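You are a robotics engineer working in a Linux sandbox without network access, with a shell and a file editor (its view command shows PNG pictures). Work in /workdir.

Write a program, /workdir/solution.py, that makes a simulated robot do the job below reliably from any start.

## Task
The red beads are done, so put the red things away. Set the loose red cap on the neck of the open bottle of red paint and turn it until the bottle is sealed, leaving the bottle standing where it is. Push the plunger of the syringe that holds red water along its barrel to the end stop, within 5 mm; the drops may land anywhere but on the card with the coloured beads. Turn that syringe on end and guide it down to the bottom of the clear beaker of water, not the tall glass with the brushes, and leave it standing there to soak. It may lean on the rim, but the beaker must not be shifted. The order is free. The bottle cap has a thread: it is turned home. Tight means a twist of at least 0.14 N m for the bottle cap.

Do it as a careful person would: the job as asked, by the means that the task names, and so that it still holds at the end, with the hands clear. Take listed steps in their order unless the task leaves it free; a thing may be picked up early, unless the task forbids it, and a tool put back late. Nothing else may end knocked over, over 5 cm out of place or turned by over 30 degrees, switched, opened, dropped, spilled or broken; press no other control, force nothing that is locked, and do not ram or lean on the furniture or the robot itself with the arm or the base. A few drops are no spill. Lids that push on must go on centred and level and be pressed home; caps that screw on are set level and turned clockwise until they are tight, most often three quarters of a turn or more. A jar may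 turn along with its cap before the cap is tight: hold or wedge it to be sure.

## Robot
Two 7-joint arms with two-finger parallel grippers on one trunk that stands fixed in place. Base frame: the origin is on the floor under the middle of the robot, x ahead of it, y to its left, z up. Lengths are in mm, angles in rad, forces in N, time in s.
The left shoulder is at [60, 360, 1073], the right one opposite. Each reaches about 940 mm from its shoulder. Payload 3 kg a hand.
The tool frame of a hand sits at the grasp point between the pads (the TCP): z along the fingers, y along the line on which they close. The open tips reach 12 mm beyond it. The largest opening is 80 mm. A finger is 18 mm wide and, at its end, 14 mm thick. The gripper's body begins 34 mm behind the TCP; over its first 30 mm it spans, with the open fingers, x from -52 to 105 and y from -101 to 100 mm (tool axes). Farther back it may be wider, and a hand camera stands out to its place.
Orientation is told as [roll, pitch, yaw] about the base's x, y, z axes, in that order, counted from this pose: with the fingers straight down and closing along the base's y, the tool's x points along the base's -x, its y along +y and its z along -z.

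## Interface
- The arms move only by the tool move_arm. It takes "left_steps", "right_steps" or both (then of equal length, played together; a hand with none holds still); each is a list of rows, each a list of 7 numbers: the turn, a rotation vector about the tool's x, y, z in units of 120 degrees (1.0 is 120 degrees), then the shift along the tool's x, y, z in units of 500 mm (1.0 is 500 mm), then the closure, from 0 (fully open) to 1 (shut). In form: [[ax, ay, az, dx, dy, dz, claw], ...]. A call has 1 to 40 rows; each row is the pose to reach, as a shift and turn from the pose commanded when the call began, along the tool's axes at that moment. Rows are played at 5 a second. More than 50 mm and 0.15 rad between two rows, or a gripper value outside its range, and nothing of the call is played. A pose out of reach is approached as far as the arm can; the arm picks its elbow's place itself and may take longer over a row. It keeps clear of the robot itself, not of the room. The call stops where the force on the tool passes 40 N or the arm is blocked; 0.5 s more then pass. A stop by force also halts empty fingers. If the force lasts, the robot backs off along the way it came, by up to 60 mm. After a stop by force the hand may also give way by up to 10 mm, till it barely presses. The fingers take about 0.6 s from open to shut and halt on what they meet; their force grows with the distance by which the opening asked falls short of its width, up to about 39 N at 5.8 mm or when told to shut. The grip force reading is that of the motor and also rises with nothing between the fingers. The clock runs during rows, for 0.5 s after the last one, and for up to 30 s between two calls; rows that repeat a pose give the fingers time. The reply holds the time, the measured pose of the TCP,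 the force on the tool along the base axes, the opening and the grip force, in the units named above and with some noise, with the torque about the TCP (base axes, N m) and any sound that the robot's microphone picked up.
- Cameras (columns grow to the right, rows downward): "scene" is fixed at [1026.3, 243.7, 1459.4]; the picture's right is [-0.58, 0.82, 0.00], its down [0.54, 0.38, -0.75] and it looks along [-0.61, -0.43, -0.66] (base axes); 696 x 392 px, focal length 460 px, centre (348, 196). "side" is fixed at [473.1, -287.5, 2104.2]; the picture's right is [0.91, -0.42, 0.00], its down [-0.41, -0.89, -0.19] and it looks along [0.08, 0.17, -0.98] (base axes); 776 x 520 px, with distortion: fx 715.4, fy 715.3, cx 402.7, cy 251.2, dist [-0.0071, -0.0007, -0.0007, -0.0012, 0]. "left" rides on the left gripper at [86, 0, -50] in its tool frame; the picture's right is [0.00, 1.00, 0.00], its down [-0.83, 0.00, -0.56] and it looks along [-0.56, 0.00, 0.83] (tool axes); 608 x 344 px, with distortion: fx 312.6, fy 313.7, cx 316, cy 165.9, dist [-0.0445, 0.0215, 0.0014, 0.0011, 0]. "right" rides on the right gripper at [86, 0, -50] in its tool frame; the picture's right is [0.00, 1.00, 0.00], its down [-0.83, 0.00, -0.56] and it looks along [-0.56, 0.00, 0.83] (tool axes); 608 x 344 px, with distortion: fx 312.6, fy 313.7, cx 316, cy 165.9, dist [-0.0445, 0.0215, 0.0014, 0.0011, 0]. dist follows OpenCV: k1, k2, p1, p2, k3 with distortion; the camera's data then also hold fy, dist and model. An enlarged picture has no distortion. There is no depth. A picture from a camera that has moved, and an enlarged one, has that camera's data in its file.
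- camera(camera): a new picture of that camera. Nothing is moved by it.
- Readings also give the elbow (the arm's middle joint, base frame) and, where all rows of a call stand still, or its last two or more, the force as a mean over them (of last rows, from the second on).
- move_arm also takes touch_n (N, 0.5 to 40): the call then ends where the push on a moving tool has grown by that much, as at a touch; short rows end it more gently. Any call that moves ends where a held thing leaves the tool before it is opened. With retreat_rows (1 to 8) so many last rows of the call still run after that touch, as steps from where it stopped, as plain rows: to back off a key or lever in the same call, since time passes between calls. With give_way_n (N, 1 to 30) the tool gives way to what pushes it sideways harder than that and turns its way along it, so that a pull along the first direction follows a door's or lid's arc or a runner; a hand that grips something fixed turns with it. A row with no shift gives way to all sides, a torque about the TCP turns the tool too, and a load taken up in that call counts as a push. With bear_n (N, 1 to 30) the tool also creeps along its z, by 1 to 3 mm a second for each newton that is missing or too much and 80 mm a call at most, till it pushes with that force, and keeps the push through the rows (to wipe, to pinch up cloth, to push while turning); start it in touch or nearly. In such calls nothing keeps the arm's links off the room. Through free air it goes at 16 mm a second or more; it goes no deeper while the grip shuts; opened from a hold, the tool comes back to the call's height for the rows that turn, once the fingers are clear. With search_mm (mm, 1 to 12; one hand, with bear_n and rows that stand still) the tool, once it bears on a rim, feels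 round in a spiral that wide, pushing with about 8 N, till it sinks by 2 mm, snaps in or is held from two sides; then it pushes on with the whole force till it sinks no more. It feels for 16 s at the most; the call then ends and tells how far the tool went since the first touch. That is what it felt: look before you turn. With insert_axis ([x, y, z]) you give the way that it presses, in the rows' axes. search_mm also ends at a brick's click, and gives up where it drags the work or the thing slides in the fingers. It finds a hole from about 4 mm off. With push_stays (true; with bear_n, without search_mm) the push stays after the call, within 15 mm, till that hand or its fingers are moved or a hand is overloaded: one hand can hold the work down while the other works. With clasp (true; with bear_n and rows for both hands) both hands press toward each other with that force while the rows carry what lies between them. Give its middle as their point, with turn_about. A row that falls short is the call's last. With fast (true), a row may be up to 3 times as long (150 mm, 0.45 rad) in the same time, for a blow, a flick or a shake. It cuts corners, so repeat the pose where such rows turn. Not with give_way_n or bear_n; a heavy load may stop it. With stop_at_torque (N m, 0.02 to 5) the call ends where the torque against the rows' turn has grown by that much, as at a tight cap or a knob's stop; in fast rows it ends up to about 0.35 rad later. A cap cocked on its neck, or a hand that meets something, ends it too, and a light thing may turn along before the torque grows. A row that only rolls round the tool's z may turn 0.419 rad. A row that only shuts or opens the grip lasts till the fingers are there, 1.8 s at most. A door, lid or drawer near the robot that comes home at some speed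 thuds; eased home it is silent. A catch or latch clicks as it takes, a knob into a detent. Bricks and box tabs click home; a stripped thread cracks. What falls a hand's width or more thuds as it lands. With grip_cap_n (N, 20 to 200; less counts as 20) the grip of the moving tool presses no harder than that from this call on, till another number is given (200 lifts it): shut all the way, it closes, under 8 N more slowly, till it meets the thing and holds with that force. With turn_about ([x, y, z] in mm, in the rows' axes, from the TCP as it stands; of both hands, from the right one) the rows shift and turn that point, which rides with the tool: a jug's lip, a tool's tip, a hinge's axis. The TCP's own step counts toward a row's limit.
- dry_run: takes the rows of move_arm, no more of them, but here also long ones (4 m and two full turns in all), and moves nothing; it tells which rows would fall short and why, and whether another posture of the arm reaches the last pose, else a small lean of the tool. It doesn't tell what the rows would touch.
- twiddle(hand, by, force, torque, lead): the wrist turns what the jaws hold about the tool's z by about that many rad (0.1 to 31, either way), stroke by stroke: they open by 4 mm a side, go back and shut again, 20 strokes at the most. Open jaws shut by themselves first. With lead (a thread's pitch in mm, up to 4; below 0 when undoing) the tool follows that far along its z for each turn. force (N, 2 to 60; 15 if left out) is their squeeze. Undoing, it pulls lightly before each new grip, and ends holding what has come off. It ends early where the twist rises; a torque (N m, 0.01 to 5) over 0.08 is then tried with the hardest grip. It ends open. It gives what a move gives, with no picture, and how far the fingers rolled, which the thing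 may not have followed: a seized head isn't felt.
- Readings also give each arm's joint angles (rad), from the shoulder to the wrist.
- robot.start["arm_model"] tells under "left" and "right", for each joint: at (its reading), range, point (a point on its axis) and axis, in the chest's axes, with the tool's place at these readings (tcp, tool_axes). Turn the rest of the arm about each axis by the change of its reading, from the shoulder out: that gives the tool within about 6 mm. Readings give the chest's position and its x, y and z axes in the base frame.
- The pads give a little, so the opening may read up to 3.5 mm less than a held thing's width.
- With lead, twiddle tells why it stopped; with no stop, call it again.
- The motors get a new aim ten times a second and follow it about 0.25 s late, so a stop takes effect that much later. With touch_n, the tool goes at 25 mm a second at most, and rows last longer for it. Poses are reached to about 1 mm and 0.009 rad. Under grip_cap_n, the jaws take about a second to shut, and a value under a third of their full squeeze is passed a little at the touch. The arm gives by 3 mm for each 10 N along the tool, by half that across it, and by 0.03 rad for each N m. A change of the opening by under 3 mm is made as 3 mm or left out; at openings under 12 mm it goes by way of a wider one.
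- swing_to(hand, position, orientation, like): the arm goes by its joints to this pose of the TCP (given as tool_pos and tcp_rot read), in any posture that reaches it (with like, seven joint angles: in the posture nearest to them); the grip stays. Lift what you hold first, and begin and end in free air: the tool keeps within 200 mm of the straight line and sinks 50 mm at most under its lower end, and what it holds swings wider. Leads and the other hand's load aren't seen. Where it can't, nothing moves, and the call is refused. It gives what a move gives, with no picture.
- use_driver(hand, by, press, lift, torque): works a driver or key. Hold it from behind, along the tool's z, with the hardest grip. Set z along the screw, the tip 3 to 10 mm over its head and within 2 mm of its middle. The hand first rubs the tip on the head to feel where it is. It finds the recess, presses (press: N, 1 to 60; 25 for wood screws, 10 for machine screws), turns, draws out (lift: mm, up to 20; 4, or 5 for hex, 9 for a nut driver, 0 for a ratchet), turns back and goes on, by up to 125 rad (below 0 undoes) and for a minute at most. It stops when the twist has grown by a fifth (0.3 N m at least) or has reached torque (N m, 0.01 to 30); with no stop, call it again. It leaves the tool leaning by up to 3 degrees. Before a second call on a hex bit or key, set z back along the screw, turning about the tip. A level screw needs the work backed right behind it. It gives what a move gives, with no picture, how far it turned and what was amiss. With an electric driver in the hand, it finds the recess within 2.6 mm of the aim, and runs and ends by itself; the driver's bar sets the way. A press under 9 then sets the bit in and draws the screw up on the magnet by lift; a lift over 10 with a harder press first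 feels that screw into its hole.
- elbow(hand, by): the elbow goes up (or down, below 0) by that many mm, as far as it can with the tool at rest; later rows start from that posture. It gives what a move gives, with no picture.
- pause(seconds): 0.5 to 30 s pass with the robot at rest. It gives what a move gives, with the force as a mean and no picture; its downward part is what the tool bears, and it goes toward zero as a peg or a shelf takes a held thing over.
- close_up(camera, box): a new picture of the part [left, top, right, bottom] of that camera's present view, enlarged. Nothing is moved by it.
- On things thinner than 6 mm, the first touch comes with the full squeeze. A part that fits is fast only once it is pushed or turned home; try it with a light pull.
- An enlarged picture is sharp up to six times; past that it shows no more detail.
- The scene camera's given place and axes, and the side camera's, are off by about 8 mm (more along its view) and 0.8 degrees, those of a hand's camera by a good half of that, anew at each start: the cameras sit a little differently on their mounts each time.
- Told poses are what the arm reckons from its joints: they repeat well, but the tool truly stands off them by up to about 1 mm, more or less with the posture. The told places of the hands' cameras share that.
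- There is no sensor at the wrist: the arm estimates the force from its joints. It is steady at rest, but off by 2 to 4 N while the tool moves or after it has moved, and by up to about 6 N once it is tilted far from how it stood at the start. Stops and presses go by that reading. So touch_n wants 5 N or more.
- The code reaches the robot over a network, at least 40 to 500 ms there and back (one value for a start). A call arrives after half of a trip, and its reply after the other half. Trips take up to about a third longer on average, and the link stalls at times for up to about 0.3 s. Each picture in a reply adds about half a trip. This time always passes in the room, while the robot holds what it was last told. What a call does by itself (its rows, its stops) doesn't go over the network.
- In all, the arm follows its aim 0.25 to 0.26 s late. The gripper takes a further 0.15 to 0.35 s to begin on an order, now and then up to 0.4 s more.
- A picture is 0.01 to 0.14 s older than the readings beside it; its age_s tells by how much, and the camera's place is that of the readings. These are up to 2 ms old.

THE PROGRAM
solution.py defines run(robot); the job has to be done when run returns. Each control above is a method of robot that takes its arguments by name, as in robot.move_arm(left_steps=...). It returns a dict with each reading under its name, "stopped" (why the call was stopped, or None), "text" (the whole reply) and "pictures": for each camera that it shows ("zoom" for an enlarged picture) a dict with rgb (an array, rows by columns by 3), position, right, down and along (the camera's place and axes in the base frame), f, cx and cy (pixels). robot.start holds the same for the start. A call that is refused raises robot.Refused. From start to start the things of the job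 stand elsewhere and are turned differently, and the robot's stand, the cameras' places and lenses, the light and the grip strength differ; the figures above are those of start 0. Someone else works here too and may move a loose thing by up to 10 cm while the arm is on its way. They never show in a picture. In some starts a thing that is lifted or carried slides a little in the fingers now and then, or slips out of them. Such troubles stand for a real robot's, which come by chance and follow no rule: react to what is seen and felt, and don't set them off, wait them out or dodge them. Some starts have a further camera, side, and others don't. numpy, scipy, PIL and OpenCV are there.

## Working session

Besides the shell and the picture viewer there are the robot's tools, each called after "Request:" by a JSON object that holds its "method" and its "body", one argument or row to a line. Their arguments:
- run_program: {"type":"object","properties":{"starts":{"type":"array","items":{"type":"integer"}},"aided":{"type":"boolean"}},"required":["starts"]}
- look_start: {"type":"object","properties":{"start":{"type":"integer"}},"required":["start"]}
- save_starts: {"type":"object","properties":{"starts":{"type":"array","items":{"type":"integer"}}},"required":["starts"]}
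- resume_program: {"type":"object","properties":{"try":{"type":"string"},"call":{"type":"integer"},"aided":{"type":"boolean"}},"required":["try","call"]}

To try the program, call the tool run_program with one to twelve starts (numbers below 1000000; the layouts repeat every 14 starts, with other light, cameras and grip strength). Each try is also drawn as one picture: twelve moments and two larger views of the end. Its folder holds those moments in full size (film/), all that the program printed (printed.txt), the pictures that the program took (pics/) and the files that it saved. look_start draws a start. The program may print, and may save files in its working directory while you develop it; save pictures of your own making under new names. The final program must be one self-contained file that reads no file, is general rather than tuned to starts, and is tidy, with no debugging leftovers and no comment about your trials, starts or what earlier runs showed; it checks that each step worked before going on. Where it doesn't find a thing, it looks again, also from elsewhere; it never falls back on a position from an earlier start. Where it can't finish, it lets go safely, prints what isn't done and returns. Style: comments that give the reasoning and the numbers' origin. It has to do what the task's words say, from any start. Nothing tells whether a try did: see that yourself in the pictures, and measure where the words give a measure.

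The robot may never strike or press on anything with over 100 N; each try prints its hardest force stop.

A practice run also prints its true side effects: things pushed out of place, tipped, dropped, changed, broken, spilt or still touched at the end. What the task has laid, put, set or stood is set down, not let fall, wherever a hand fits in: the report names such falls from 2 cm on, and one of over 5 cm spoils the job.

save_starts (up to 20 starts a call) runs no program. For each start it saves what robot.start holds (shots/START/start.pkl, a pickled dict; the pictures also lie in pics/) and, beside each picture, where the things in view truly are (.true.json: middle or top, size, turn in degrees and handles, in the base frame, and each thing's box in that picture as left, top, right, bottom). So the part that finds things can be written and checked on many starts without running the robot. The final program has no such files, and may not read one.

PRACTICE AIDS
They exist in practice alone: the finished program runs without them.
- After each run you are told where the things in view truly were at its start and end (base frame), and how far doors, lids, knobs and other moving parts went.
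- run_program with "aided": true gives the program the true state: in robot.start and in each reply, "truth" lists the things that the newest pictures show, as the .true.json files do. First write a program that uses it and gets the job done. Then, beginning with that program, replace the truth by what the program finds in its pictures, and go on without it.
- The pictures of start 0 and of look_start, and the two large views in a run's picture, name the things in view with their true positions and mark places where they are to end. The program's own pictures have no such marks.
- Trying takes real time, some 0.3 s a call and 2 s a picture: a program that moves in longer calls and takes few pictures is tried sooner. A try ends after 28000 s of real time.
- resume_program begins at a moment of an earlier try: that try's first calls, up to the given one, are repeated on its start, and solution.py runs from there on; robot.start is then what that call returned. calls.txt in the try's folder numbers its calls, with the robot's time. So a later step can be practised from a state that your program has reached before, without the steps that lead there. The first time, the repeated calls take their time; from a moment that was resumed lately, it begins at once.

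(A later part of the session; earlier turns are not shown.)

```bash
cd /workdir && sed -n 900,1409p solution.py
```

```text
    def grips(self, name):
        leans = (0, 0.17, 0.3, 0.5, -0.3, -0.55, -0.75)     # any more and the hand meets the table
        if name == "syringe":
            # To work with: by the barrel's back half, with the camera over the needle.
            # Jaws that close on it askew turn it their way, unless they lean far and ride over it.
            return [Grip(station - HUB, yaw + skew, lean, lean,
                         yaw > 0 and skew == lean == 0 and station >= 70)
                    for station, yaw, skew, lean
                    in product((86, 78, 70, 62, 54), (math.pi, 0), (0, 0.6, -0.6), leans)
                    if not skew or abs(lean) < 0.6 and self.room_to_turn(station, skew)]
        top, all_round = self.points["cap"][2], np.arange(0, math.tau, 0.1)
        grips = [Grip(0, yaw, lean, lean, top > 0 and lean == 0)
                 for yaw, lean in product(all_round, leans)]
        if top <= 0:
            # A fallen cap is tipped as far as the hand can lean, and settles by itself:
            # from its side on to its rim, from upside down on to its side.
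            for release, side_yaw in ((-0.85, math.pi), (0.6, 0)):
                grips += [Grip(0, yaw, lean, release, False)
                          for yaw, lean in product(all_round if top else [side_yaw], leans)
                          if abs(release - lean) > 0.8]
        return grips

    def choose_grip(self, hand, name):
        """The grip to work with if the hand has room for it; else one to move the thing by."""
        def merit(grip):
            pose = self.grip_pose(hand, name, grip)
            room = self.room_for(hand, name, pose)
            if room < 4:
                return -math.inf
            gain = 30 * (grip.fit and room > 8) + 40 * abs(grip.lean - grip.release)
            effort = 8 * abs(grip.lean) + abs(pose.yaw - hand.pose.yaw)
            return min(room, 22) + gain + grip.back / 20 - effort

        for grip in ranked(self.grips(name), merit):
            if hand.may_lean(self.grip_pose(hand, name, grip)):
                return grip
        raise Trouble(f"the {hand.side} hand has no room to grip the {name}")

    def pick(self, hand, name):
        """Pick a thing up. False if it no longer lay where the grip was planned."""
        self.find(hand, name)
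        if self.distance(hand, name) > max(self.REACH, self.distance(hand.partner, name)):
            return False
        if self.points[name] is None:
            self.inspect_cap(hand)
        self.grip = grip = self.choose_grip(hand, name)
        hand.open(self.JAWS[name][0])
        pose = planned = self.grip_pose(hand, name, grip)
        # One look from above the bottle's height and, for a grip to work with, one from close by.
        for rise in (145, 45) if grip.fit else (145,):
            above = Pose(pose.place + rise * UP, pose.yaw)
            if rise > BOTTLE_HEIGHT:
                # The camera looks back under the hand, so high up the hand stands off a little.
                self.travel(hand, above.shifted(25 * above.axes[:, 0]))
            else:
                hand.descend(above)
            seen = self.note([hand.look()], {name, *self.COLUMNS})
            pose = self.grip_pose(hand, name, grip)
            if (name not in seen or self.room_for(hand, name, pose) < 3
                    or apart(pose.place, planned.place) > 12):
                return False
        if not grip.fit:
            hand.descend(pose.shifted(35 * UP))
        hand.settle(pose.shifted(12 * UP))
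        # The fingertips feel for the table on both sides of the thing.
        met = hand.touch((self.table + tips_below(grip.lean) - 8 - hand.pose.place[2]) * UP)
        error = hand.pose.place[2] - tips_below(grip.lean) - self.table
        if not met or abs(error) > AXIS_HEIGHT:     # more than that: they stand on something
            raise Trouble(f"the fingers did not meet the table beside the {name}")
        if grip.lean == 0:
            self.set_table(self.table + error, self.hands)
        hand.settle(pose.shifted(error * UP))
        hand.grasp(name, self.JAWS[name][1] if grip.fit else None)
        if name == "cap" and self.points[name][2] < 1:
            self.points[name] = None
        return True

    def put_down(self, hand, *other_hands):
        """Set what the hand holds on a free spot, lying as it is best picked again."""
        held = hand.holds
        name = "cap" if held == "cap" else "syringe"
        lean = -1.1 if held == "flange" else self.grip.release
        spot = self.free_spot(self.middle(name), [hand, *other_hands], name)
        # The wrist has most room to lean sideways, and a syringe best lies across the table.
        best = hand.bearing(spot) - hand.sign * math.pi / 2
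        if held == "syringe":
            best = hand.sign * math.pi / 2 - self.grip.yaw

        def merit(pose):
            room = self.room_for(hand, name, pose)
            return min(room, 30) - 8 * abs(math.remainder(pose.yaw - best, math.tau))

        # Should this fail, the next try is with the lean that the arm has managed before.
        self.grip = self.grip._replace(release=self.grip.lean)
        poses = [leaning(spot + 20 * UP, yaw, lean) for yaw in np.linspace(*hand.yaws(spot), 40)]
        pose = next(filter(hand.may_lean, ranked(poses, merit)), None)
        if pose is None:
            raise Trouble(f"the {hand.side} hand has no way to set the {name} down")
        self.travel(hand, Pose(spot + 260 * UP, pose.yaw))
        above = pose.shifted((45 if held == "flange" else 20) * UP)
        hand.descend(above)
        hand.settle(above, 2)
        if not hand.touch(-45 * UP):
            raise Trouble(f"the {name} did not meet the table")
        self.places[name] = spot[:2]
        if name == "syringe":
            self.points[name] = heading(pose.yaw)
        hand.open(self.JAWS[held][0])
        hand.go(hand.pose.shifted(40 * UP), step=20)

    def take(self, hand, name):
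        """Get a thing into the grip to work with, first moving it into the open if need be."""
        for _ in range(8):
            mover = min((hand, hand.partner), key=lambda h: max(self.distance(h, name), self.REACH))
            if self.pick(mover, name):
                if self.grip.fit and mover is hand:
                    return
                self.put_down(mover, hand)
        raise Trouble(f"the {name} could not be taken")

    # ---- the cap

    def close_bottle(self):
        self.require("cap", "bottle")
        hand = min(self.hands, key=lambda h: max(self.distance(h, "bottle"),
                                                 min(self.distance(h, "cap"), self.REACH)))
        # The bottle comes first, since it trims the camera for gripping the cap in its middle.
        self.find(hand, "bottle")
        hand.open(self.JAWS["cap"][0])
        if all(seated_cap(view, self.foot("bottle")) is None for view in self.sight_neck(hand)):
            self.threaded = None
        elif self.threaded is None:
            self.pluck_cap(hand)
        if self.threaded is None:
            self.take(hand, "cap")
            rest = self.seat_cap(hand)
        else:
            rest = self.regrip(hand)
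        self.tighten(hand, rest)
        self.leave_bottle(hand)
        print(f"The cap is tight after {math.degrees(self.threaded):.0f} degrees.")
        del self.undone["bottle"]

    def pluck_cap(self, hand):
        """Put a cap that has fallen on to the neck back on the table, unless it sits there well."""
        # The fingertips stay 2 mm above the rim, so that they cannot pinch the bottle.
        grip = hand.pose.at_height(self.table + BOTTLE_HEIGHT + TIP + 2)
        hand.settle(grip)
        hand.grasp("cap")
        hand.holds = None
        hand.go(grip.shifted(8 * UP), step=4)
        standing, lifted = bottle_score(hand.look(), self.foot("bottle") + np.outer([0, 8], UP))
        if lifted > standing:
            # The bottle comes along, so the cap has caught the thread.
            hand.go(grip, step=4)
            self.ease_off(hand)
            self.threaded = 0.0
        else:
            hand.holds, self.grip, self.points["cap"] = "cap", Grip(0, 0, 0, 0, False), None
            self.put_down(hand)

    def sight_top(self, hand):
        """The place of the cap on the bottle. From one side the light may glare on it."""
        swing = math.copysign(0.9, np.mean(hand.yaws(hand.pose.place)) - hand.pose.yaw)
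        for _ in range(3):
            top = seated_cap(hand.look(), self.foot("bottle"))
            if top is not None:
                return top
            hand.go(hand.pose._replace(yaw=hand.pose.yaw + swing))
        raise Trouble("the cap is not to be seen on the bottle")

    def leave_bottle(self, hand):
        """Lift the open hand off and see that the capped bottle stands still."""
        round_cap = hand.pose
        for _ in range(3):
            hand.go(hand.within_reach(round_cap.at_height(self.table + self.OVER_NECK)), step=15)
            tops = [self.sight_top(hand) for _ in range(3)]
            if all(apart(*pair) < 1 for pair in combinations(tops, 2)):
                return
            hand.go(round_cap, step=15)
            self.ease_off(hand)

    def ease_off(self, hand):
        """Let go of the cap by way of a narrow gap.

        A bottle that is left a degree off its upright rolls round on its rim and wanders;
        between pads 1.5 mm away it comes to rest.
        """
        hand.open(2 * CAP_RADIUS + 3)
        hand.play([hand.pose] * 7)
        hand.open(self.JAWS["cap"][0])

    def sight_neck(self, hand):
        """Fix the bottle's place by two views of its neck, and end with the wrist wound back.

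        This close, the calibration leaves the camera an error of up to 3 mm. Between opposite
        sides it changes its sign, so it cancels, and the mount is trimmed by it.
        """
        def over_neck(foot, unwound):
            return Pose(foot + self.OVER_NECK * UP, hand.yaws(foot)[1] - unwound)

        for _ in range(4):
            views, necks = [], []
            for unwound in (math.pi, 0):
                views.append(self.hover(hand, "bottle", partial(over_neck, unwound=unwound)))
                neck, edge = best_place(views[-1:], collar_edge, self.foot("bottle"), 4, 0.1)
                necks.append(neck if edge > 0.15 else self.foot("bottle"))
            error = (necks[1] - necks[0]) / 2
            if np.linalg.norm(error) < 4.5:
                hand.mount = hand.mount - vec(*(error @ views[1].axes), 0, 0, 0)
                self.places["bottle"] = (necks[1] - error)[:2]
                return views
        raise Trouble("the bottle does not stand still")

    def seat_cap(self, hand):
        """Set the cap level on the neck, with the wrist wound back for the turn.

        Tells the force reading of the free hand, from which the push is counted.
        """
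        for _ in range(4):
            view = self.sight_neck(hand)[-1]
            depth = cap_depth(view.whole(), hand.pose)
            on_rim = Pose(self.foot("bottle") + (BOTTLE_HEIGHT + depth) * UP, hand.pose.yaw)
            hand.settle(on_rim.shifted(5 * UP), 0.4)
            rest = hand.force
            for swing in (0, 1, -1, None):
                if not hand.touch((on_rim.place[2] - CAP_SINK - 6 - hand.pose.place[2]) * UP, 6):
                    break
                if hand.pose.place[2] < on_rim.place[2] - CAP_SINK / 2:
                    # From here on the cap belongs to the bottle and would lift it.
                    hand.holds, self.points["cap"], self.threaded = None, None, 0.0
                    self.places["bottle"] = hand.pose.place[:2]
                    return rest
                if swing is not None:
                    self.hook_cap(hand, depth, -heading(hand.bearing(on_rim.place) + swing))
            hand.go(on_rim.shifted(18 * UP), step=10)
        raise Trouble("the cap did not go over the neck")

    @staticmethod
    def hook_cap(hand, depth, side):
        """Bring a cap that stands on the neck's rim over the neck.

        The play is under a millimetre, and rubbing would only drag the light bottle along.
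        So the cap is tipped, its low side is sunk outside the neck and drawn against it,
        and it is levelled again, 3 mm deep and well above the thread. That takes up 2 mm
        of error in any direction.
        """
        top, yaw = hand.pose.place - depth * UP, hand.pose.yaw

        def pose(tip, outward, sunk):
            tilt = tip * np.cross(UP, side)
            low_edge = turn(tilt) @ (CAP_BORE * side - depth * UP)
            # The wound-back wrist needs slack to tip, so it unwinds by as much.
            return Pose(top + (CAP_BORE + outward) * side - sunk * UP - low_edge, yaw - tip, tilt)

        way = ((0, 0, 0), (0, 0, -3), (0.35, 2.5, -3), (0.35, 2.5, 3), (0.35, -2, 3),
               (0, -2, 3), (0, 0, 3))
        rows = [pose(*row) for a, b in zip(way, way[1:]) for row in np.linspace(a, b, 7)[1:]]
        if hand.play(rows, touch_n=10) or np.linalg.norm(hand.pose.tilt) > 0.05:
            hand.go(hand.pose.shifted(8 * UP))
            hand.go(pose(0, 0, -4))

    def tighten(self, hand, rest):
        """Turn the cap while pressing the bottle on the felt, till the bottle turns too."""
        for _ in range(4):
            if self.stroke(hand, rest):
                # A cap that binds within the first half turn is not home but cocked.
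                if self.threaded < 2.5:
                    break
                return
            rest = self.regrip(hand)
        raise Trouble("the cap did not come tight")

    def regrip(self, hand):
        """Wind the open hand back and grip the cap on the bottle; the free hand's force."""
        place = self.foot("bottle") + (self.SEATED - THREAD_PITCH * self.threaded / math.tau) * UP
        hand.open(self.JAWS["cap"][0])
        hand.settle(Pose(place, hand.pose.yaw))
        hand.settle(Pose(place, hand.yaws(place)[1]))
        rest = hand.force
        hand.grasp("cap", self.JAWS["cap"][1])
        hand.holds = None
        return rest

    def press(self, hand, rest, newtons, roll=0.0):
        """A step towards pressing straight down with that force, turning by `roll`."""
        felt = hand.force - rest
        astray = hand.pose.place[:2] - self.places["bottle"]
        # The arm gives by 0.3 mm a newton along the tool and by half that across it. Yielding
        # to most of the side force, with a weak pull to the middle, keeps the bottle upright.
        # As the load comes off, the side force that is read is only the joints' friction.
        aside = 0.1 * felt[:2] - 0.15 * astray if newtons else -0.5 * astray
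        shift = vec(*aside, np.clip(0.3 * (felt[2] - newtons), -3, 4))
        hand.go(Pose(hand.pose.place + shift, hand.pose.yaw + roll))

    def stroke(self, hand, rest):
        """Turn the cap as far as the wrist goes and let go; True if the cap is home.

        The torque reading is too coarse for 0.14 N m, so the label is watched instead:
        the cap is home once the pressed bottle has followed it for three steps.
        """
        def label():
            return label_strip(hand.look(), vec(*hand.pose.place[:2], self.table))

        def pressed():
            return (hand.force - rest)[2] > force - 4

        # Steps of 0.2 rad keep the label's shift within what `label_turn` searches.
        step, force, strip = 0.2, PRESS, label()
        last_yaw, dragged, following = hand.yaws(hand.pose.place)[0], 0.0, 0
        try:
            for _ in range(70):
                slid_up = hand.pose.place[2] < self.table + self.SEATED - 7
                if following == 3 or hand.pose.yaw < last_yaw + step or slid_up:
                    break
                if apart(hand.pose.place, self.places["bottle"]) > 6:
                    raise Trouble("the bottle leans or slides under the push")
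                yaw = hand.pose.yaw
                try:
                    self.press(hand, rest, force, -step * pressed())
                except Blocked:
                    # The push came to the robot's stop; 30 N still give 0.19 N m.
                    force = max(force - 1, 30)
                rolled = yaw - hand.pose.yaw
                if rolled > step / 2:
                    before, strip = strip, label()
                    turned = label_turn(before, strip) or 0.0
                    turned *= turned > 0.05      # less is the match's own scatter
                    dragged += turned
                    self.threaded += rolled - turned
                    following = following + 1 if turned > 0.7 * rolled and pressed() else 0
            return following == 3
        finally:
            self.release_cap(hand, rest, dragged)

    def release_cap(self, hand, rest, turn_back):
        """Take the load off, turn the bottle back to how it stood, and let go."""
        self.places["bottle"] = hand.pose.place[:2]
        for _ in range(10):
            if (hand.force - rest)[2] > 3:
                self.press(hand, rest, 0)
        if turn_back:
            upright = vec(*self.places["bottle"], hand.pose.place[2])
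            hand.go(Pose(upright, hand.pose.yaw + turn_back))
        self.ease_off(hand)

    # ---- the syringe

    def soak_syringe(self):
        """One hand holds the barrel; the other pushes the plunger and takes the syringe on end."""
        self.require("syringe", "beaker")
        taker = next((hand for hand in self.hands if hand.holds == "flange"), None)
        if taker is None:
            taker = min(self.hands, key=lambda h: max(
                self.distance(h, "beaker"), min(self.distance(h.partner, "syringe"), self.REACH)))
            if apart(self.places["syringe"], self.places["beaker"]) < BEAKER_RADIUS:
                # The fingers were last on it over the beaker, so it may be in there.
                self.travel(taker, self.over_beaker(taker, self.foot("beaker"), 60))
                if self.sight_soaking(taker):
                    return
            self.take(taker.partner, "syringe")
            self.empty_syringe(taker.partner, taker)
            self.hand_over(taker.partner, taker)
        self.stand_in_beaker(taker)

    def sight_hub(self, holder):
        """Correct the grip by where the hub is seen; the syringe may slide in the fingers."""
        ahead, aside, _ = holder.pose.axes.T
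        shift = hub_shift(holder.look().whole(), self.on_syringe(holder, HUB).place, ahead, aside)
        if shift is None or abs(shift) > 10:
            raise Trouble("the syringe is out of place in the fingers")
        self.grip = self.grip._replace(back=self.grip.back + shift)

    def on_syringe(self, holder, station):
        """The other hand's pose with its TCP at a station, pointing along the held syringe."""
        ahead, _, deep = holder.pose.axes.T
        place = holder.pose.place + (self.grip.back + HUB - station) * ahead + 8 * deep
        return Pose(place, 0.0, vec(holder.sign * math.pi / 4, 0, 0))

    def empty_syringe(self, holder, taker):
        """Push the plunger home with the other hand's shut fingers.

        The hands lean by 45 degrees, each from its own side. The needle then points down at
        bare felt and across the table, never out towards the card with the beads.
        """
        spot = self.free_spot(vec(620, 0, 0), self.hands, "syringe")
        inwards = -holder.sign * math.pi / 2
        self.travel(holder, Pose(spot + 190 * UP, inwards, vec(inwards / 2, 0, 0)))
        self.sight_hub(holder)
        taker.shut()
        self.travel(taker, self.on_syringe(holder, THUMB_REST + PLUNGER_TRAVEL + TIP + 60))
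        taker.settle(self.on_syringe(holder, THUMB_REST + PLUNGER_TRAVEL + TIP + 6), 0.8)
        short = math.inf
        # No harder than it takes, since the push also drags the barrel through the fingers.
        for newtons in (10, 15, 20, 27):
            # The way goes on past the stop by what the two arms give.
            beyond = self.on_syringe(holder, THUMB_REST + TIP - 8 - 0.8 * newtons)
            met = taker.touch(beyond.place - taker.pose.place, newtons)
            self.sight_hub(holder)
            stop = self.on_syringe(holder, THUMB_REST + TIP)
            before, short = short, (stop.place - taker.pose.place) @ taker.pose.axes[:, 2]
            if not met or short < -7:
                raise Trouble("the fingers missed the plunger")
            # The two arms and the camera together can be 4 mm off. So a little more than
            # is due also counts as the stop, once a harder push gains nothing.
            if short < 2.5 or before - 1.5 < short < 6:
                print(f"The plunger meets its stop {short:+.1f} mm from where it is due.")
                self.undone.pop("plunger", None)
                return
        raise Trouble(f"the plunger sticks {short:.0f} mm before its stop")

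    def hand_over(self, holder, taker):
        """The pushing hand takes the syringe by its flange and thumb rest, along its fingers."""
        taker.go(self.on_syringe(holder, THUMB_REST + TIP + 15))
        taker.open(self.JAWS["flange"][0])
        taker.go(self.on_syringe(holder, self.HANDLE), step=8)
        taker.settle(self.on_syringe(holder, self.HANDLE), 1.2)
        taker.grasp("flange", self.JAWS["flange"][1])
        holder.open(self.JAWS["syringe"][0])
        ahead, _, deep = holder.pose.axes.T
        holder.go(holder.pose.shifted(30 * ahead - 70 * deep), step=25)

    def over_beaker(self, hand, foot, gap):
        """The pose in which the hanging syringe's needle is `gap` above the beaker's bottom.

        The syringe is led in leaning towards the shoulder, so that it ends 5 mm from the rim
        and sinks gently against it, at 15 degrees. From 20 on its needle would skid away.
        """
        yaw = hand.bearing(foot)
        needle = leaning(foot - 4 * heading(yaw) + (BEAKER_FLOOR + gap) * UP, yaw, 0.19)
        return needle.shifted(-self.HANDLE * needle.axes[:, 2])

    def stand_in_beaker(self, hand):
        """Lower the hanging syringe till the needle meets the bottom, and let it lean."""
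        self.park(hand.partner)
        self.hover(hand, "beaker", partial(self.over_beaker, hand, gap=BEAKER_HEIGHT + 15))
        foot = self.foot("beaker")
        hand.go(self.over_beaker(hand, foot, 25), step=15)
        if best_place([hand.look().whole()], beaker_score, foot, 10, 0.5)[1] < 0.35:
            raise Trouble("the beaker is no longer under the hand")
        if not hand.touch(self.over_beaker(hand, foot, -14).place - hand.pose.place):
            raise Trouble("the needle did not meet the beaker's bottom")
        self.places["syringe"] = foot[:2]
        hand.open(70)
        hand.go(self.over_beaker(hand, foot, 60), step=15)
        if not self.sight_soaking(hand):
            raise Trouble("the syringe is not to be seen in the beaker")

    def sight_soaking(self, hand):
        """Whether the hand above the beaker sees the syringe standing in it."""
        above, foot = hand.pose, self.foot("beaker")
        # From the side that the syringe leans to, its barrel hides the hub.
        for swing in (-3, -1.5, 0, 1.5):
            hand.go(above._replace(yaw=above.yaw + hand.sign * swing))
            view = hand.look()
            # Under water the hub is paler. However the syringe leans, it is near the middle.
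            hubs = blue_spots(view, self.table + BEAKER_FLOOR + HUB, 0.23)
            if any(apart(hub, foot) < 25 for hub in hubs):
                self.undone.pop("beaker")
                if self.note([view], ["beaker"]) and apart(self.places["beaker"], foot) > 5:
                    print("The beaker has shifted.")
                return True
        return False

    # ---- after a trouble

    def clear_hands(self, keep):
        """Take the hands out of the way, an empty one first, and set down what they hold."""
        for hand in sorted(self.hands, key=lambda h: h.holds is not None):
            if hand.dropped:
                name, hand.dropped = "cap" if hand.dropped == "cap" else "syringe", None
                self.places[name] = hand.pose.place[:2]
                if name == "cap":
                    self.points[name] = None
            if hand.holds is None and hand.pose.place[2] < self.table + 290:
                if hand.claw == 1 and hand.width > hand.EMPTY:
                    hand.open(hand.width + 18)
                hand.go(hand.within_reach(hand.pose.shifted(-30 * hand.pose.axes[:, 2])), step=20)
            elif hand.holds not in (None, keep):
                self.put_down(hand)
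            self.park(hand)

    def tidy(self, keep=None):
        for _ in range(3):
            try:
                return self.clear_hands(keep)
            except Trouble as trouble:
                print(f"While clearing the hands, {trouble}.")

    def attempt(self, step):
        """Do a step, beginning it anew after each trouble, and leave the hands empty and clear."""
        for _ in range(6):
            try:
                step()
                break
            except Trouble as trouble:
                print(f"Trouble: {trouble}.")
                if isinstance(trouble, Lost):
                    break
                # A syringe that hangs from the hand is ready for the beaker as it is.
                self.tidy(keep="flange")
        self.tidy()


def run(robot):
    job = Job(robot)
    job.attempt(job.close_bottle)
    job.attempt(job.soak_syringe)
    for what in job.undone.values():
        print(f"Not done: {what}.")
```

Request:
{"method": "run_program", "body": {
  "starts": [1020,1021,1022,1023,1024,1025,1026,1027,1028,1029,1030,1031],
  "aided": false
}}

```text
start 1020: the program ran to its end; ended at 208 s after 187 calls; force stops 0; side effects: none; picture: runs/032_start1020/film.png
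truly, at the start (base frame, mm): bottle of red watercolour middle [660.0, -435.0, 815.0], turned -143.0 degrees; blue-hub syringe plunger middle [650.0, -94.0, 767.0], slid to 30.6 (shut 0.0, open 53.0); blue-hub syringe middle [650.0, -156.0, 765.0], turned 0.0 degrees; lab beaker middle [556.0, 6.0, 807.0], turned -141.0 degrees; bottle cap middle [570.0, -250.0, 768.0], turned -90.0 degrees
truly, at the end (base frame, mm): bottle of red watercolour middle [661.0, -434.0, 815.0], turned -146.0 degrees; blue-hub syringe plunger middle [538.0, 24.0, 851.0], slid to 0.6 (shut 0.0, open 53.0); blue-hub syringe middle [542.0, 20.0, 819.0], turned -34.0 degrees; lab beaker middle [556.0, 6.0, 807.0], turned -141.0 degrees; bottle cap middle [661.0, -434.0, 866.0], turned -172.0 degrees
truly, parts that move: blue-hub syringe plunger slides from 0 (shut) to 53 (open) mm: 30.6 at the start, -0 to 30.6 on the way, 0.6 at the end; green-hub syringe plunger slides from 0 (shut) to 53 (open) mm: -0 at the start, -0 to -0 on the way, -0 at the end; yellow-hub syringe plunger slides from 0 (shut) to 53 (open) mm: 25.5 at the start, 25.5 to 25.5 on the way, 25.5 at the end
The cap is tight after 263 degrees.
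The plunger meets its stop +1.1 mm from where it is due.

start 1021: the program ran to its end; ended at 290 s after 194 calls; force stops 0; side effects: none; picture: runs/032_start1021/film.png
truly, at the start (base frame, mm): bottle of red watercolour middle [744.0, 23.0, 815.0], turned 41.0 degrees; blue-hub syringe plunger middle [650.0, -44.0, 767.0], slid to 30.6 (shut 0.0, open 53.0); blue-hub syringe middle [650.0, -106.0, 765.0], turned 0.0 degrees; lab beaker middle [570.0, 130.0, 807.0], turned 26.0 degrees; bottle cap middle [570.0, -200.0, 768.0], turned -90.0 degrees; green-hub syringe middle [769.0, -294.0, 765.0], turned 176.0 degrees; green-hub syringe plunger middle [767.0, -326.0, 766.0], slid to -0.0 (shut 0.0, open 53.0); needle guard middle [803.0, -260.0, 765.0], turned -177.0 degrees; yellow-hub syringe middle [805.0, -299.0, 765.0], turned -177.0 degrees; yellow-hub syringe plunger middle [808.0, -356.0, 767.0], slid to 25.5 (shut 0.0, open 53.0)
truly, at the end (base frame, mm): bottle of red watercolour middle [746.0, 22.0, 815.0], turned 36.0 degrees; blue-hub syringe plunger middle [547.0, 128.0, 849.0], slid to -0.0 (shut 0.0, open 53.0); blue-hub syringe middle [554.0, 130.0, 818.0], turned -26.0 degrees; lab beaker middle [570.0, 130.0, 807.0], turned 26.0 degrees
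truly, parts that move: blue-hub syringe plunger slides from 0 (shut) to 53 (open) mm: 30.6 at the start, -0 to 30.6 on the way, -0 at the end; green-hub syringe plunger slides from 0 (shut) to 53 (open) mm: -0 at the start, -0 to -0 on the way, -0 at the end; yellow-hub syringe plunger slides from 0 (shut) to 53 (open) mm: 25.5 at the start, 25.5 to 25.5 on the way, 25.5 at the end
The cap is tight after 263 degrees.
The plunger meets its stop +0.2 mm from where it is due.

start 1022: the program ran to its end; ended at 208 s after 186 calls; force stops 0; side effects: none; picture: runs/032_start1022/film.png
truly, at the start (base frame, mm): bottle of red watercolour middle [626.0, -417.0, 815.0], turned 133.0 degrees; blue-hub syringe plunger middle [750.0, -44.0, 767.0], slid to 30.6 (shut 0.0, open 53.0); blue-hub syringe middle [750.0, -106.0, 765.0], turned 0.0 degrees; lab beaker middle [688.0, 85.0, 807.0], turned 160.0 degrees; bottle cap middle [670.0, -200.0, 768.0], turned -90.0 degrees; green-hub syringe plunger middle [867.0, -326.0, 766.0], slid to -0.0 (shut 0.0, open 53.0)
truly, at the end (base frame, mm): bottle of red watercolour middle [626.0, -417.0, 815.0], turned 130.0 degrees; blue-hub syringe plunger middle [662.0, 95.0, 850.0], slid to -0.0 (shut 0.0, open 53.0); blue-hub syringe middle [668.0, 92.0, 819.0], turned -23.0 degrees; lab beaker middle [688.0, 85.0, 807.0], turned 160.0 degrees; bottle cap middle [626.0, -417.0, 866.0], turned -175.0 degrees
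truly, parts that move: blue-hub syringe plunger slides from 0 (shut) to 53 (open) mm: 30.6 at the start, -0 to 30.6 on the way, -0 at the end; green-hub syringe plunger slides from 0 (shut) to 53 (open) mm: -0 at the start, -0 to -0 on the way, -0 at the end; yellow-hub syringe plunger slides from 0 (shut) to 53 (open) mm: 25.5 at the start, 25.5 to 25.5 on the way, 25.5 at the end
The cap is tight after 264 degrees.
The plunger meets its stop +0.3 mm from where it is due.

start 1023: the program ran to its end; ended at 237 s after 184 calls; force stops 0; side effects: none; picture: runs/032_start1023/film.png
truly, at the start (base frame, mm): bottle of red watercolour middle [556.0, -128.0, 815.0], turned -175.0 degrees; blue-hub syringe plunger middle [700.0, -94.0, 767.0], slid to 30.6 (shut 0.0, open 53.0); blue-hub syringe middle [700.0, -156.0, 765.0], turned 0.0 degrees; lab beaker middle [615.0, 105.0, 807.0], turned 70.0 degrees; bottle cap middle [620.0, -250.0, 768.0], turned -90.0 degrees
truly, at the end (base frame, mm): bottle of red watercolour middle [556.0, -127.0, 815.0], turned -178.0 degrees; blue-hub syringe plunger middle [592.0, 116.0, 849.0], slid to -0.0 (shut 0.0, open 53.0); blue-hub syringe middle [599.0, 114.0, 819.0], turned -24.0 degrees; lab beaker middle [615.0, 105.0, 807.0], turned 70.0 degrees; bottle cap middle [556.0, -127.0, 866.0], turned -122.0 degrees
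truly, parts that move: blue-hub syringe plunger slides from 0 (shut) to 53 (open) mm: 30.6 at the start, -0 to 30.6 on the way, -0 at the end; green-hub syringe plunger slides from 0 (shut) to 53 (open) mm: -0 at the start, -0 to -0 on the way, -0 at the end; yellow-hub syringe plunger slides from 0 (shut) to 53 (open) mm: 25.5 at the start, 25.5 to 25.5 on the way, 25.5 at the end
The cap is tight after 263 degrees.
The plunger meets its stop -0.2 mm from where it is due.

start 1024: the program ran to its end; ended at 257 s after 214 calls; force stops 0; side effects: none; picture: runs/032_start1024/film.png
truly, at the start (base frame, mm): bottle of red watercolour middle [789.0, -104.0, 815.0], turned 125.0 degrees; blue-hub syringe plunger middle [700.0, -94.0, 767.0], slid to 30.6 (shut 0.0, open 53.0); blue-hub syringe middle [700.0, -156.0, 765.0], turned 0.0 degrees; lab beaker middle [729.0, 98.0, 807.0], turned -41.0 degrees; bottle cap middle [620.0, -250.0, 768.0], turned -90.0 degrees; green-hub syringe middle [819.0, -344.0, 765.0], turned 176.0 degrees; green-hub syringe plunger middle [817.0, -376.0, 766.0], slid to -0.0 (shut 0.0, open 53.0)
truly, at the end (base frame, mm): bottle of red watercolour middle [791.0, -104.0, 815.0], turned 122.0 degrees; blue-hub syringe plunger middle [706.0, 106.0, 849.0], slid to -0.0 (shut 0.0, open 53.0); blue-hub syringe middle [712.0, 103.0, 819.0], turned -20.0 degrees; lab beaker middle [729.0, 98.0, 807.0], turned -41.0 degrees
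truly, parts that move: blue-hub syringe plunger slides from 0 (shut) to 53 (open) mm: 30.6 at the start, -0 to 30.6 on the way, -0 at the end; green-hub syringe plunger slides from 0 (shut) to 53 (open) mm: -0 at the start, -0 to -0 on the way, -0 at the end; yellow-hub syringe plunger slides from 0 (shut) to 53 (open) mm: 25.5 at the start, 25.5 to 25.5 on the way, 25.5 at the end
The cap is tight after 264 degrees.
The plunger meets its stop +0.8 mm from where it is due.

start 1025: the program ran to its end; ended at 219 s after 186 calls; force stops 0; side effects: none; picture: runs/032_start1025/film.png
truly, at the start (base frame, mm): bottle of red watercolour middle [550.0, -338.0, 815.0], turned -95.0 degrees; blue-hub syringe plunger middle [650.0, -44.0, 767.0], slid to 30.6 (shut 0.0, open 53.0); blue-hub syringe middle [650.0, -106.0, 765.0], turned 0.0 degrees; lab beaker middle [637.0, 237.0, 807.0], turned -156.0 degrees; bottle cap middle [570.0, -200.0, 768.0], turned -90.0 degrees
truly, at the end (base frame, mm): bottle of red watercolour middle [549.0, -337.0, 815.0], turned -98.0 degrees; blue-hub syringe plunger middle [611.0, 244.0, 850.0], slid to 0.2 (shut 0.0, open 53.0); blue-hub syringe middle [618.0, 242.0, 819.0], turned -14.0 degrees; lab beaker middle [637.0, 237.0, 807.0], turned -156.0 degrees; bottle cap middle [549.0, -337.0, 866.0], turned 173.0 degrees
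truly, parts that move: blue-hub syringe plunger slides from 0 (shut) to 53 (open) mm: 30.6 at the start, -0 to 30.6 on the way, 0.2 at the end; green-hub syringe plunger slides from 0 (shut) to 53 (open) mm: -0 at the start, -0 to -0 on the way, -0 at the end; yellow-hub syringe plunger slides from 0 (shut) to 53 (open) mm: 25.5 at the start, 25.5 to 25.5 on the way, 25.5 at the end
The cap is tight after 266 degrees.
The plunger meets its stop +0.2 mm from where it is due.

start 1026: the program ran to its end; ended at 260 s after 189 calls; force stops 0; side effects: none; picture: runs/032_start1026/film.png
truly, at the start (base frame, mm): bottle of red watercolour middle [790.0, -318.0, 815.0], turned 109.0 degrees; blue-hub syringe plunger middle [750.0, 6.0, 767.0], slid to 30.6 (shut 0.0, open 53.0); blue-hub syringe middle [750.0, -56.0, 765.0], turned 0.0 degrees; lab beaker middle [772.0, 360.0, 807.0], turned -81.0 degrees; bottle cap middle [670.0, -150.0, 768.0], turned -90.0 degrees
truly, at the end (base frame, mm): bottle of red watercolour middle [791.0, -318.0, 815.0], turned 106.0 degrees; blue-hub syringe plunger middle [748.0, 367.0, 849.0], slid to -0.0 (shut 0.0, open 53.0); blue-hub syringe middle [755.0, 364.0, 818.0], turned 2.0 degrees; lab beaker middle [772.0, 360.0, 807.0], turned -81.0 degrees; bottle cap middle [791.0, -318.0, 866.0], turned -166.0 degrees
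truly, parts that move: blue-hub syringe plunger slides from 0 (shut) to 53 (open) mm: 30.6 at the start, -0 to 30.6 on the way, -0 at the end; green-hub syringe plunger slides from 0 (shut) to 53 (open) mm: -0 at the start, -0 to -0 on the way, -0 at the end; yellow-hub syringe plunger slides from 0 (shut) to 53 (open) mm: 25.5 at the start, 25.5 to 25.5 on the way, 25.5 at the end
The cap is tight after 265 degrees.
The plunger meets its stop -0.2 mm from where it is due.

start 1027: the program ran to its end; ended at 209 s after 179 calls; force stops 0; side effects: none; picture: runs/032_start1027/film.png
truly, at the start (base frame, mm): bottle of red watercolour middle [724.0, -438.0, 815.0], turned 120.0 degrees; blue-hub syringe plunger middle [700.0, -44.0, 767.0], slid to 30.6 (shut 0.0, open 53.0); blue-hub syringe middle [700.0, -106.0, 765.0], turned 0.0 degrees; lab beaker middle [563.0, 18.0, 807.0], turned 94.0 degrees; bottle cap middle [620.0, -200.0, 768.0], turned -90.0 degrees
truly, at the end (base frame, mm): bottle of red watercolour middle [725.0, -440.0, 815.0], turned 117.0 degrees; blue-hub syringe plunger middle [542.0, 33.0, 849.0], slid to 0.0 (shut 0.0, open 53.0); blue-hub syringe middle [548.0, 28.0, 818.0], turned -34.0 degrees; lab beaker middle [563.0, 18.0, 807.0], turned 94.0 degrees; bottle cap middle [725.0, -440.0, 866.0], turned -177.0 degrees
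truly, parts that move: blue-hub syringe plunger slides from 0 (shut) to 53 (open) mm: 30.6 at the start, -0 to 30.6 on the way, 0 at the end; green-hub syringe plunger slides from 0 (shut) to 53 (open) mm: -0 at the start, -0 to -0 on the way, -0 at the end; yellow-hub syringe plunger slides from 0 (shut) to 53 (open) mm: 25.5 at the start, 25.5 to 25.5 on the way, 25.5 at the end
The cap is tight after 264 degrees.
The plunger meets its stop +0.0 mm from where it is due.

start 1028: the program ran to its end; ended at 219 s after 183 calls; force stops 0; side effects: none; picture: runs/032_start1028/film.png
truly, at the start (base frame, mm): bottle of red watercolour middle [785.0, -408.0, 815.0], turned -171.0 degrees; blue-hub syringe plunger middle [750.0, -44.0, 767.0], slid to 30.6 (shut 0.0, open 53.0); blue-hub syringe middle [750.0, -106.0, 765.0], turned 0.0 degrees; lab beaker middle [798.0, 225.0, 807.0], turned 148.0 degrees; bottle cap middle [670.0, -200.0, 768.0], turned -90.0 degrees; green-hub syringe plunger middle [867.0, -326.0, 766.0], slid to -0.0 (shut 0.0, open 53.0); green-hub syringe middle [869.0, -294.0, 765.0], turned 176.0 degrees
truly, at the end (base frame, mm): bottle of red watercolour middle [785.0, -410.0, 815.0], turned -172.0 degrees; blue-hub syringe plunger middle [772.0, 228.0, 849.0], slid to -0.0 (shut 0.0, open 53.0); blue-hub syringe middle [780.0, 227.0, 818.0], turned -10.0 degrees; lab beaker middle [798.0, 225.0, 807.0], turned 148.0 degrees; bottle cap middle [785.0, -410.0, 866.0], turned -170.0 degrees
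truly, parts that move: blue-hub syringe plunger slides from 0 (shut) to 53 (open) mm: 30.6 at the start, -0 to 30.6 on the way, -0 at the end; green-hub syringe plunger slides from 0 (shut) to 53 (open) mm: -0 at the start, -0 to -0 on the way, -0 at the end; yellow-hub syringe plunger slides from 0 (shut) to 53 (open) mm: 25.5 at the start, 25.5 to 25.5 on the way, 25.5 at the end
The cap is tight after 259 degrees.
The plunger meets its stop +1.1 mm from where it is due.

start 1029: the program ran to its end; ended at 235 s after 185 calls; force stops 0; side effects: none; picture: runs/032_start1029/film.png
truly, at the start (base frame, mm): bottle of red watercolour middle [563.0, -3.0, 815.0], turned 153.0 degrees; blue-hub syringe plunger middle [700.0, 6.0, 767.0], slid to 30.6 (shut 0.0, open 53.0); blue-hub syringe middle [700.0, -56.0, 765.0], turned 0.0 degrees; lab beaker middle [645.0, 124.0, 807.0], turned 66.0 degrees; bottle cap middle [620.0, -150.0, 768.0], turned -90.0 degrees; green-hub syringe middle [819.0, -244.0, 765.0], turned 176.0 degrees; green-hub syringe plunger middle [817.0, -276.0, 766.0], slid to -0.0 (shut 0.0, open 53.0); needle guard middle [853.0, -210.0, 765.0], turned -177.0 degrees; yellow-hub syringe middle [855.0, -249.0, 765.0], turned -177.0 degrees; yellow-hub syringe plunger middle [858.0, -306.0, 767.0], slid to 25.5 (shut 0.0, open 53.0); needle guard middle [822.0, -419.0, 763.0], turned -20.0 degrees; blank scalloped card middle [952.0, -246.0, 761.0], turned 70.0 degrees
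truly, at the end (base frame, mm): bottle of red watercolour middle [565.0, -4.0, 815.0], turned 153.0 degrees; blue-hub syringe plunger middle [623.0, 136.0, 849.0], slid to -0.0 (shut 0.0, open 53.0); blue-hub syringe middle [630.0, 133.0, 818.0], turned -22.0 degrees; lab beaker middle [645.0, 124.0, 807.0], turned 66.0 degrees
truly, parts that move: blue-hub syringe plunger slides from 0 (shut) to 53 (open) mm: 30.6 at the start, -0 to 30.6 on the way, -0 at the end; green-hub syringe plunger slides from 0 (shut) to 53 (open) mm: -0 at the start, -0 to -0 on the way, -0 at the end; yellow-hub syringe plunger slides from 0 (shut) to 53 (open) mm: 25.5 at the start, 25.5 to 25.5 on the way, 25.5 at the end
The cap is tight after 261 degrees.
The plunger meets its stop +0.9 mm from where it is due.

start 1030: the program ran to its end; ended at 250 s after 197 calls; force stops 1, the hardest at 40 N; side effects: none; picture: runs/032_start1030/film.png
truly, at the start (base frame, mm): bottle of red watercolour middle [701.0, -327.0, 815.0], turned -67.0 degrees; blue-hub syringe plunger middle [700.0, -94.0, 767.0], slid to 30.6 (shut 0.0, open 53.0); blue-hub syringe middle [700.0, -156.0, 765.0], turned 0.0 degrees; lab beaker middle [665.0, 218.0, 807.0], turned -66.0 degrees; innermost cup of the lying stack middle [965.0, 167.0, 790.0], turned -148.0 degrees; bottle cap middle [620.0, -250.0, 768.0], turned -90.0 degrees; stacked paper cup middle [968.0, 163.0, 789.0], turned 40.0 degrees; stacked paper cup middle [971.0, 158.0, 788.0], turned 19.0 degrees; stacked paper cup middle [974.0, 154.0, 787.0], turned -155.0 degrees; stacked paper cup middle [977.0, 149.0, 787.0], turned -140.0 degrees; stacked paper cup middle [980.0, 145.0, 786.0], turned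 66.0 degrees; stacked paper cup middle [983.0, 140.0, 785.0], turned 34.0 degrees; cocktail stick middle [929.0, 351.0, 761.0], turned 10.0 degrees
truly, at the end (base frame, mm): bottle of red watercolour middle [702.0, -329.0, 815.0], turned -69.0 degrees; blue-hub syringe plunger middle [648.0, 234.0, 849.0], slid to -0.0 (shut 0.0, open 53.0); blue-hub syringe middle [653.0, 227.0, 818.0], turned -8.0 degrees; lab beaker middle [665.0, 218.0, 807.0], turned -66.0 degrees; bottle cap middle [702.0, -329.0, 866.0], turned -120.0 degrees
truly, parts that move: blue-hub syringe plunger slides from 0 (shut) to 53 (open) mm: 30.6 at the start, -0 to 30.6 on the way, -0 at the end; green-hub syringe plunger slides from 0 (shut) to 53 (open) mm: -0 at the start, -0 to -0 on the way, -0 at the end; yellow-hub syringe plunger slides from 0 (shut) to 53 (open) mm: 25.5 at the start, 25.5 to 25.5 on the way, 25.5 at the end
The cap is tight after 260 degrees.
The plunger meets its stop -0.2 mm from where it is due.

start 1031: the program ran to its end; ended at 364 s after 243 calls; force stops 0; side effects: none; picture: runs/032_start1031/film.png
truly, at the start (base frame, mm): bottle of red watercolour middle [640.0, -289.0, 815.0], turned -30.0 degrees; blue-hub syringe plunger middle [650.0, -94.0, 767.0], slid to 30.6 (shut 0.0, open 53.0); blue-hub syringe middle [650.0, -156.0, 765.0], turned 0.0 degrees; lab beaker middle [616.0, 133.0, 807.0], turned -80.0 degrees; bottle cap middle [570.0, -250.0, 768.0], turned -90.0 degrees
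truly, at the end (base frame, mm): bottle of red watercolour middle [640.0, -290.0, 815.0], turned -34.0 degrees; blue-hub syringe plunger middle [595.0, 144.0, 850.0], slid to 0.0 (shut 0.0, open 53.0); blue-hub syringe middle [601.0, 141.0, 819.0], turned -21.0 degrees; lab beaker middle [616.0, 133.0, 807.0], turned -80.0 degrees; bottle cap middle [640.0, -290.0, 866.0], turned -65.0 degrees
truly, parts that move: blue-hub syringe plunger slides from 0 (shut) to 53 (open) mm: 30.6 at the start, -0 to 30.6 on the way, 0 at the end; green-hub syringe plunger slides from 0 (shut) to 53 (open) mm: -0 at the start, -0 to -0 on the way, -0 at the end; yellow-hub syringe plunger slides from 0 (shut) to 53 (open) mm: 25.5 at the start, 25.5 to 25.5 on the way, 25.5 at the end
The cap is tight after 265 degrees.
The plunger meets its stop +0.2 mm from where it is due.
```

```bash
cd /workdir && cat tools/ends.py; python3 tools/ends.py runs/032_start*; ls runs/032_start1030; grep -n -i "stop" runs/032_start1030/calls.txt | head; head -c 1500 runs/032_start1030/calls.txt
```

```text
import sys,glob,numpy as np
sys.path.insert(0,'tools'); from mont import mont
from PIL import Image, ImageDraw
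ims=[]
for r in sys.argv[1:]:
    im=Image.open(r+'/film.png').convert('RGB'); W,H=im.size
    im=im.crop((100,H-300,W,H)); ImageDraw.Draw(im).text((4,4),r[5:],fill=(255,255,0)); ims.append(np.array(im))
mont(ims,2,'view/a.png',w=2000)
calls.txt
film
film.png
pics
printed.txt
solution.py
1 2.2 s move_arm
2 3.3 s move_arm
3 5.0 s move_arm
4 5.2 s camera
5 7.5 s move_arm
6 7.8 s camera
7 10.1 s move_arm
8 10.3 s camera
9 12.7 s move_arm
10 12.9 s camera
11 15.8 s move_arm
12 16.0 s camera
13 19.0 s move_arm
14 21.0 s move_arm
15 21.3 s camera
16 23.7 s move_arm
17 23.9 s camera
18 26.2 s move_arm
19 26.4 s camera
20 29.0 s move_arm
21 29.2 s camera
22 32.1 s move_arm
23 32.3 s camera
24 34.5 s move_arm
25 40.7 s move_arm
26 40.9 s camera
27 43.2 s move_arm
28 44.8 s move_arm
29 45.6 s move_arm
30 45.8 s camera
31 50.8 s move_arm
32 52.1 s move_arm
33 52.3 s camera
34 53.3 s move_arm
35 58.1 s move_arm
36 59.6 s move_arm
37 59.8 s camera
38 61.3 s move_arm
39 63.0 s move_arm
40 63.2 s camera
41 64.4 s move_arm
42 65.9 s move_arm
43 66.0 s camera
44 67.3 s move_arm
45 68.2 s move_arm
46 69.0 s move_arm
47 69.9 s move_arm
48 70.8 s move_arm
49 73.7 s move_arm
50 74.6 s move_arm
51 75.9 s move_arm
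52 77.6 s move_arm
53 79.7 s move_arm
54 80.5 s move_arm
55 80.7 s camera
56 85.6 s move_arm
57 86.9 s move_arm
58 87.1 s camera
59 88.2 s move_arm
60 89.1 s move_arm
61 90.0 s move_arm
62 90.8 s move_arm
63 91.7 s move_arm
64 93.5 s move_arm
65 101.4 s move_arm
66 103.3 s move_arm
67 103.5 s camera
68 104.5 s move_arm
69 105.4 s move_arm
70 106.3 s move_arm
71 107.2 s move_arm
72 108.0 s move_arm
73 109.0 s move_arm
74 109.9 s move_arm
75 111.0 s move_arm
76 111.2 s camera
77 112.4 s move_arm
78 112.5 s camera
79 113.8 s move_arm
80 114.0 s camera
81 115.2 s move_arm
82 
```

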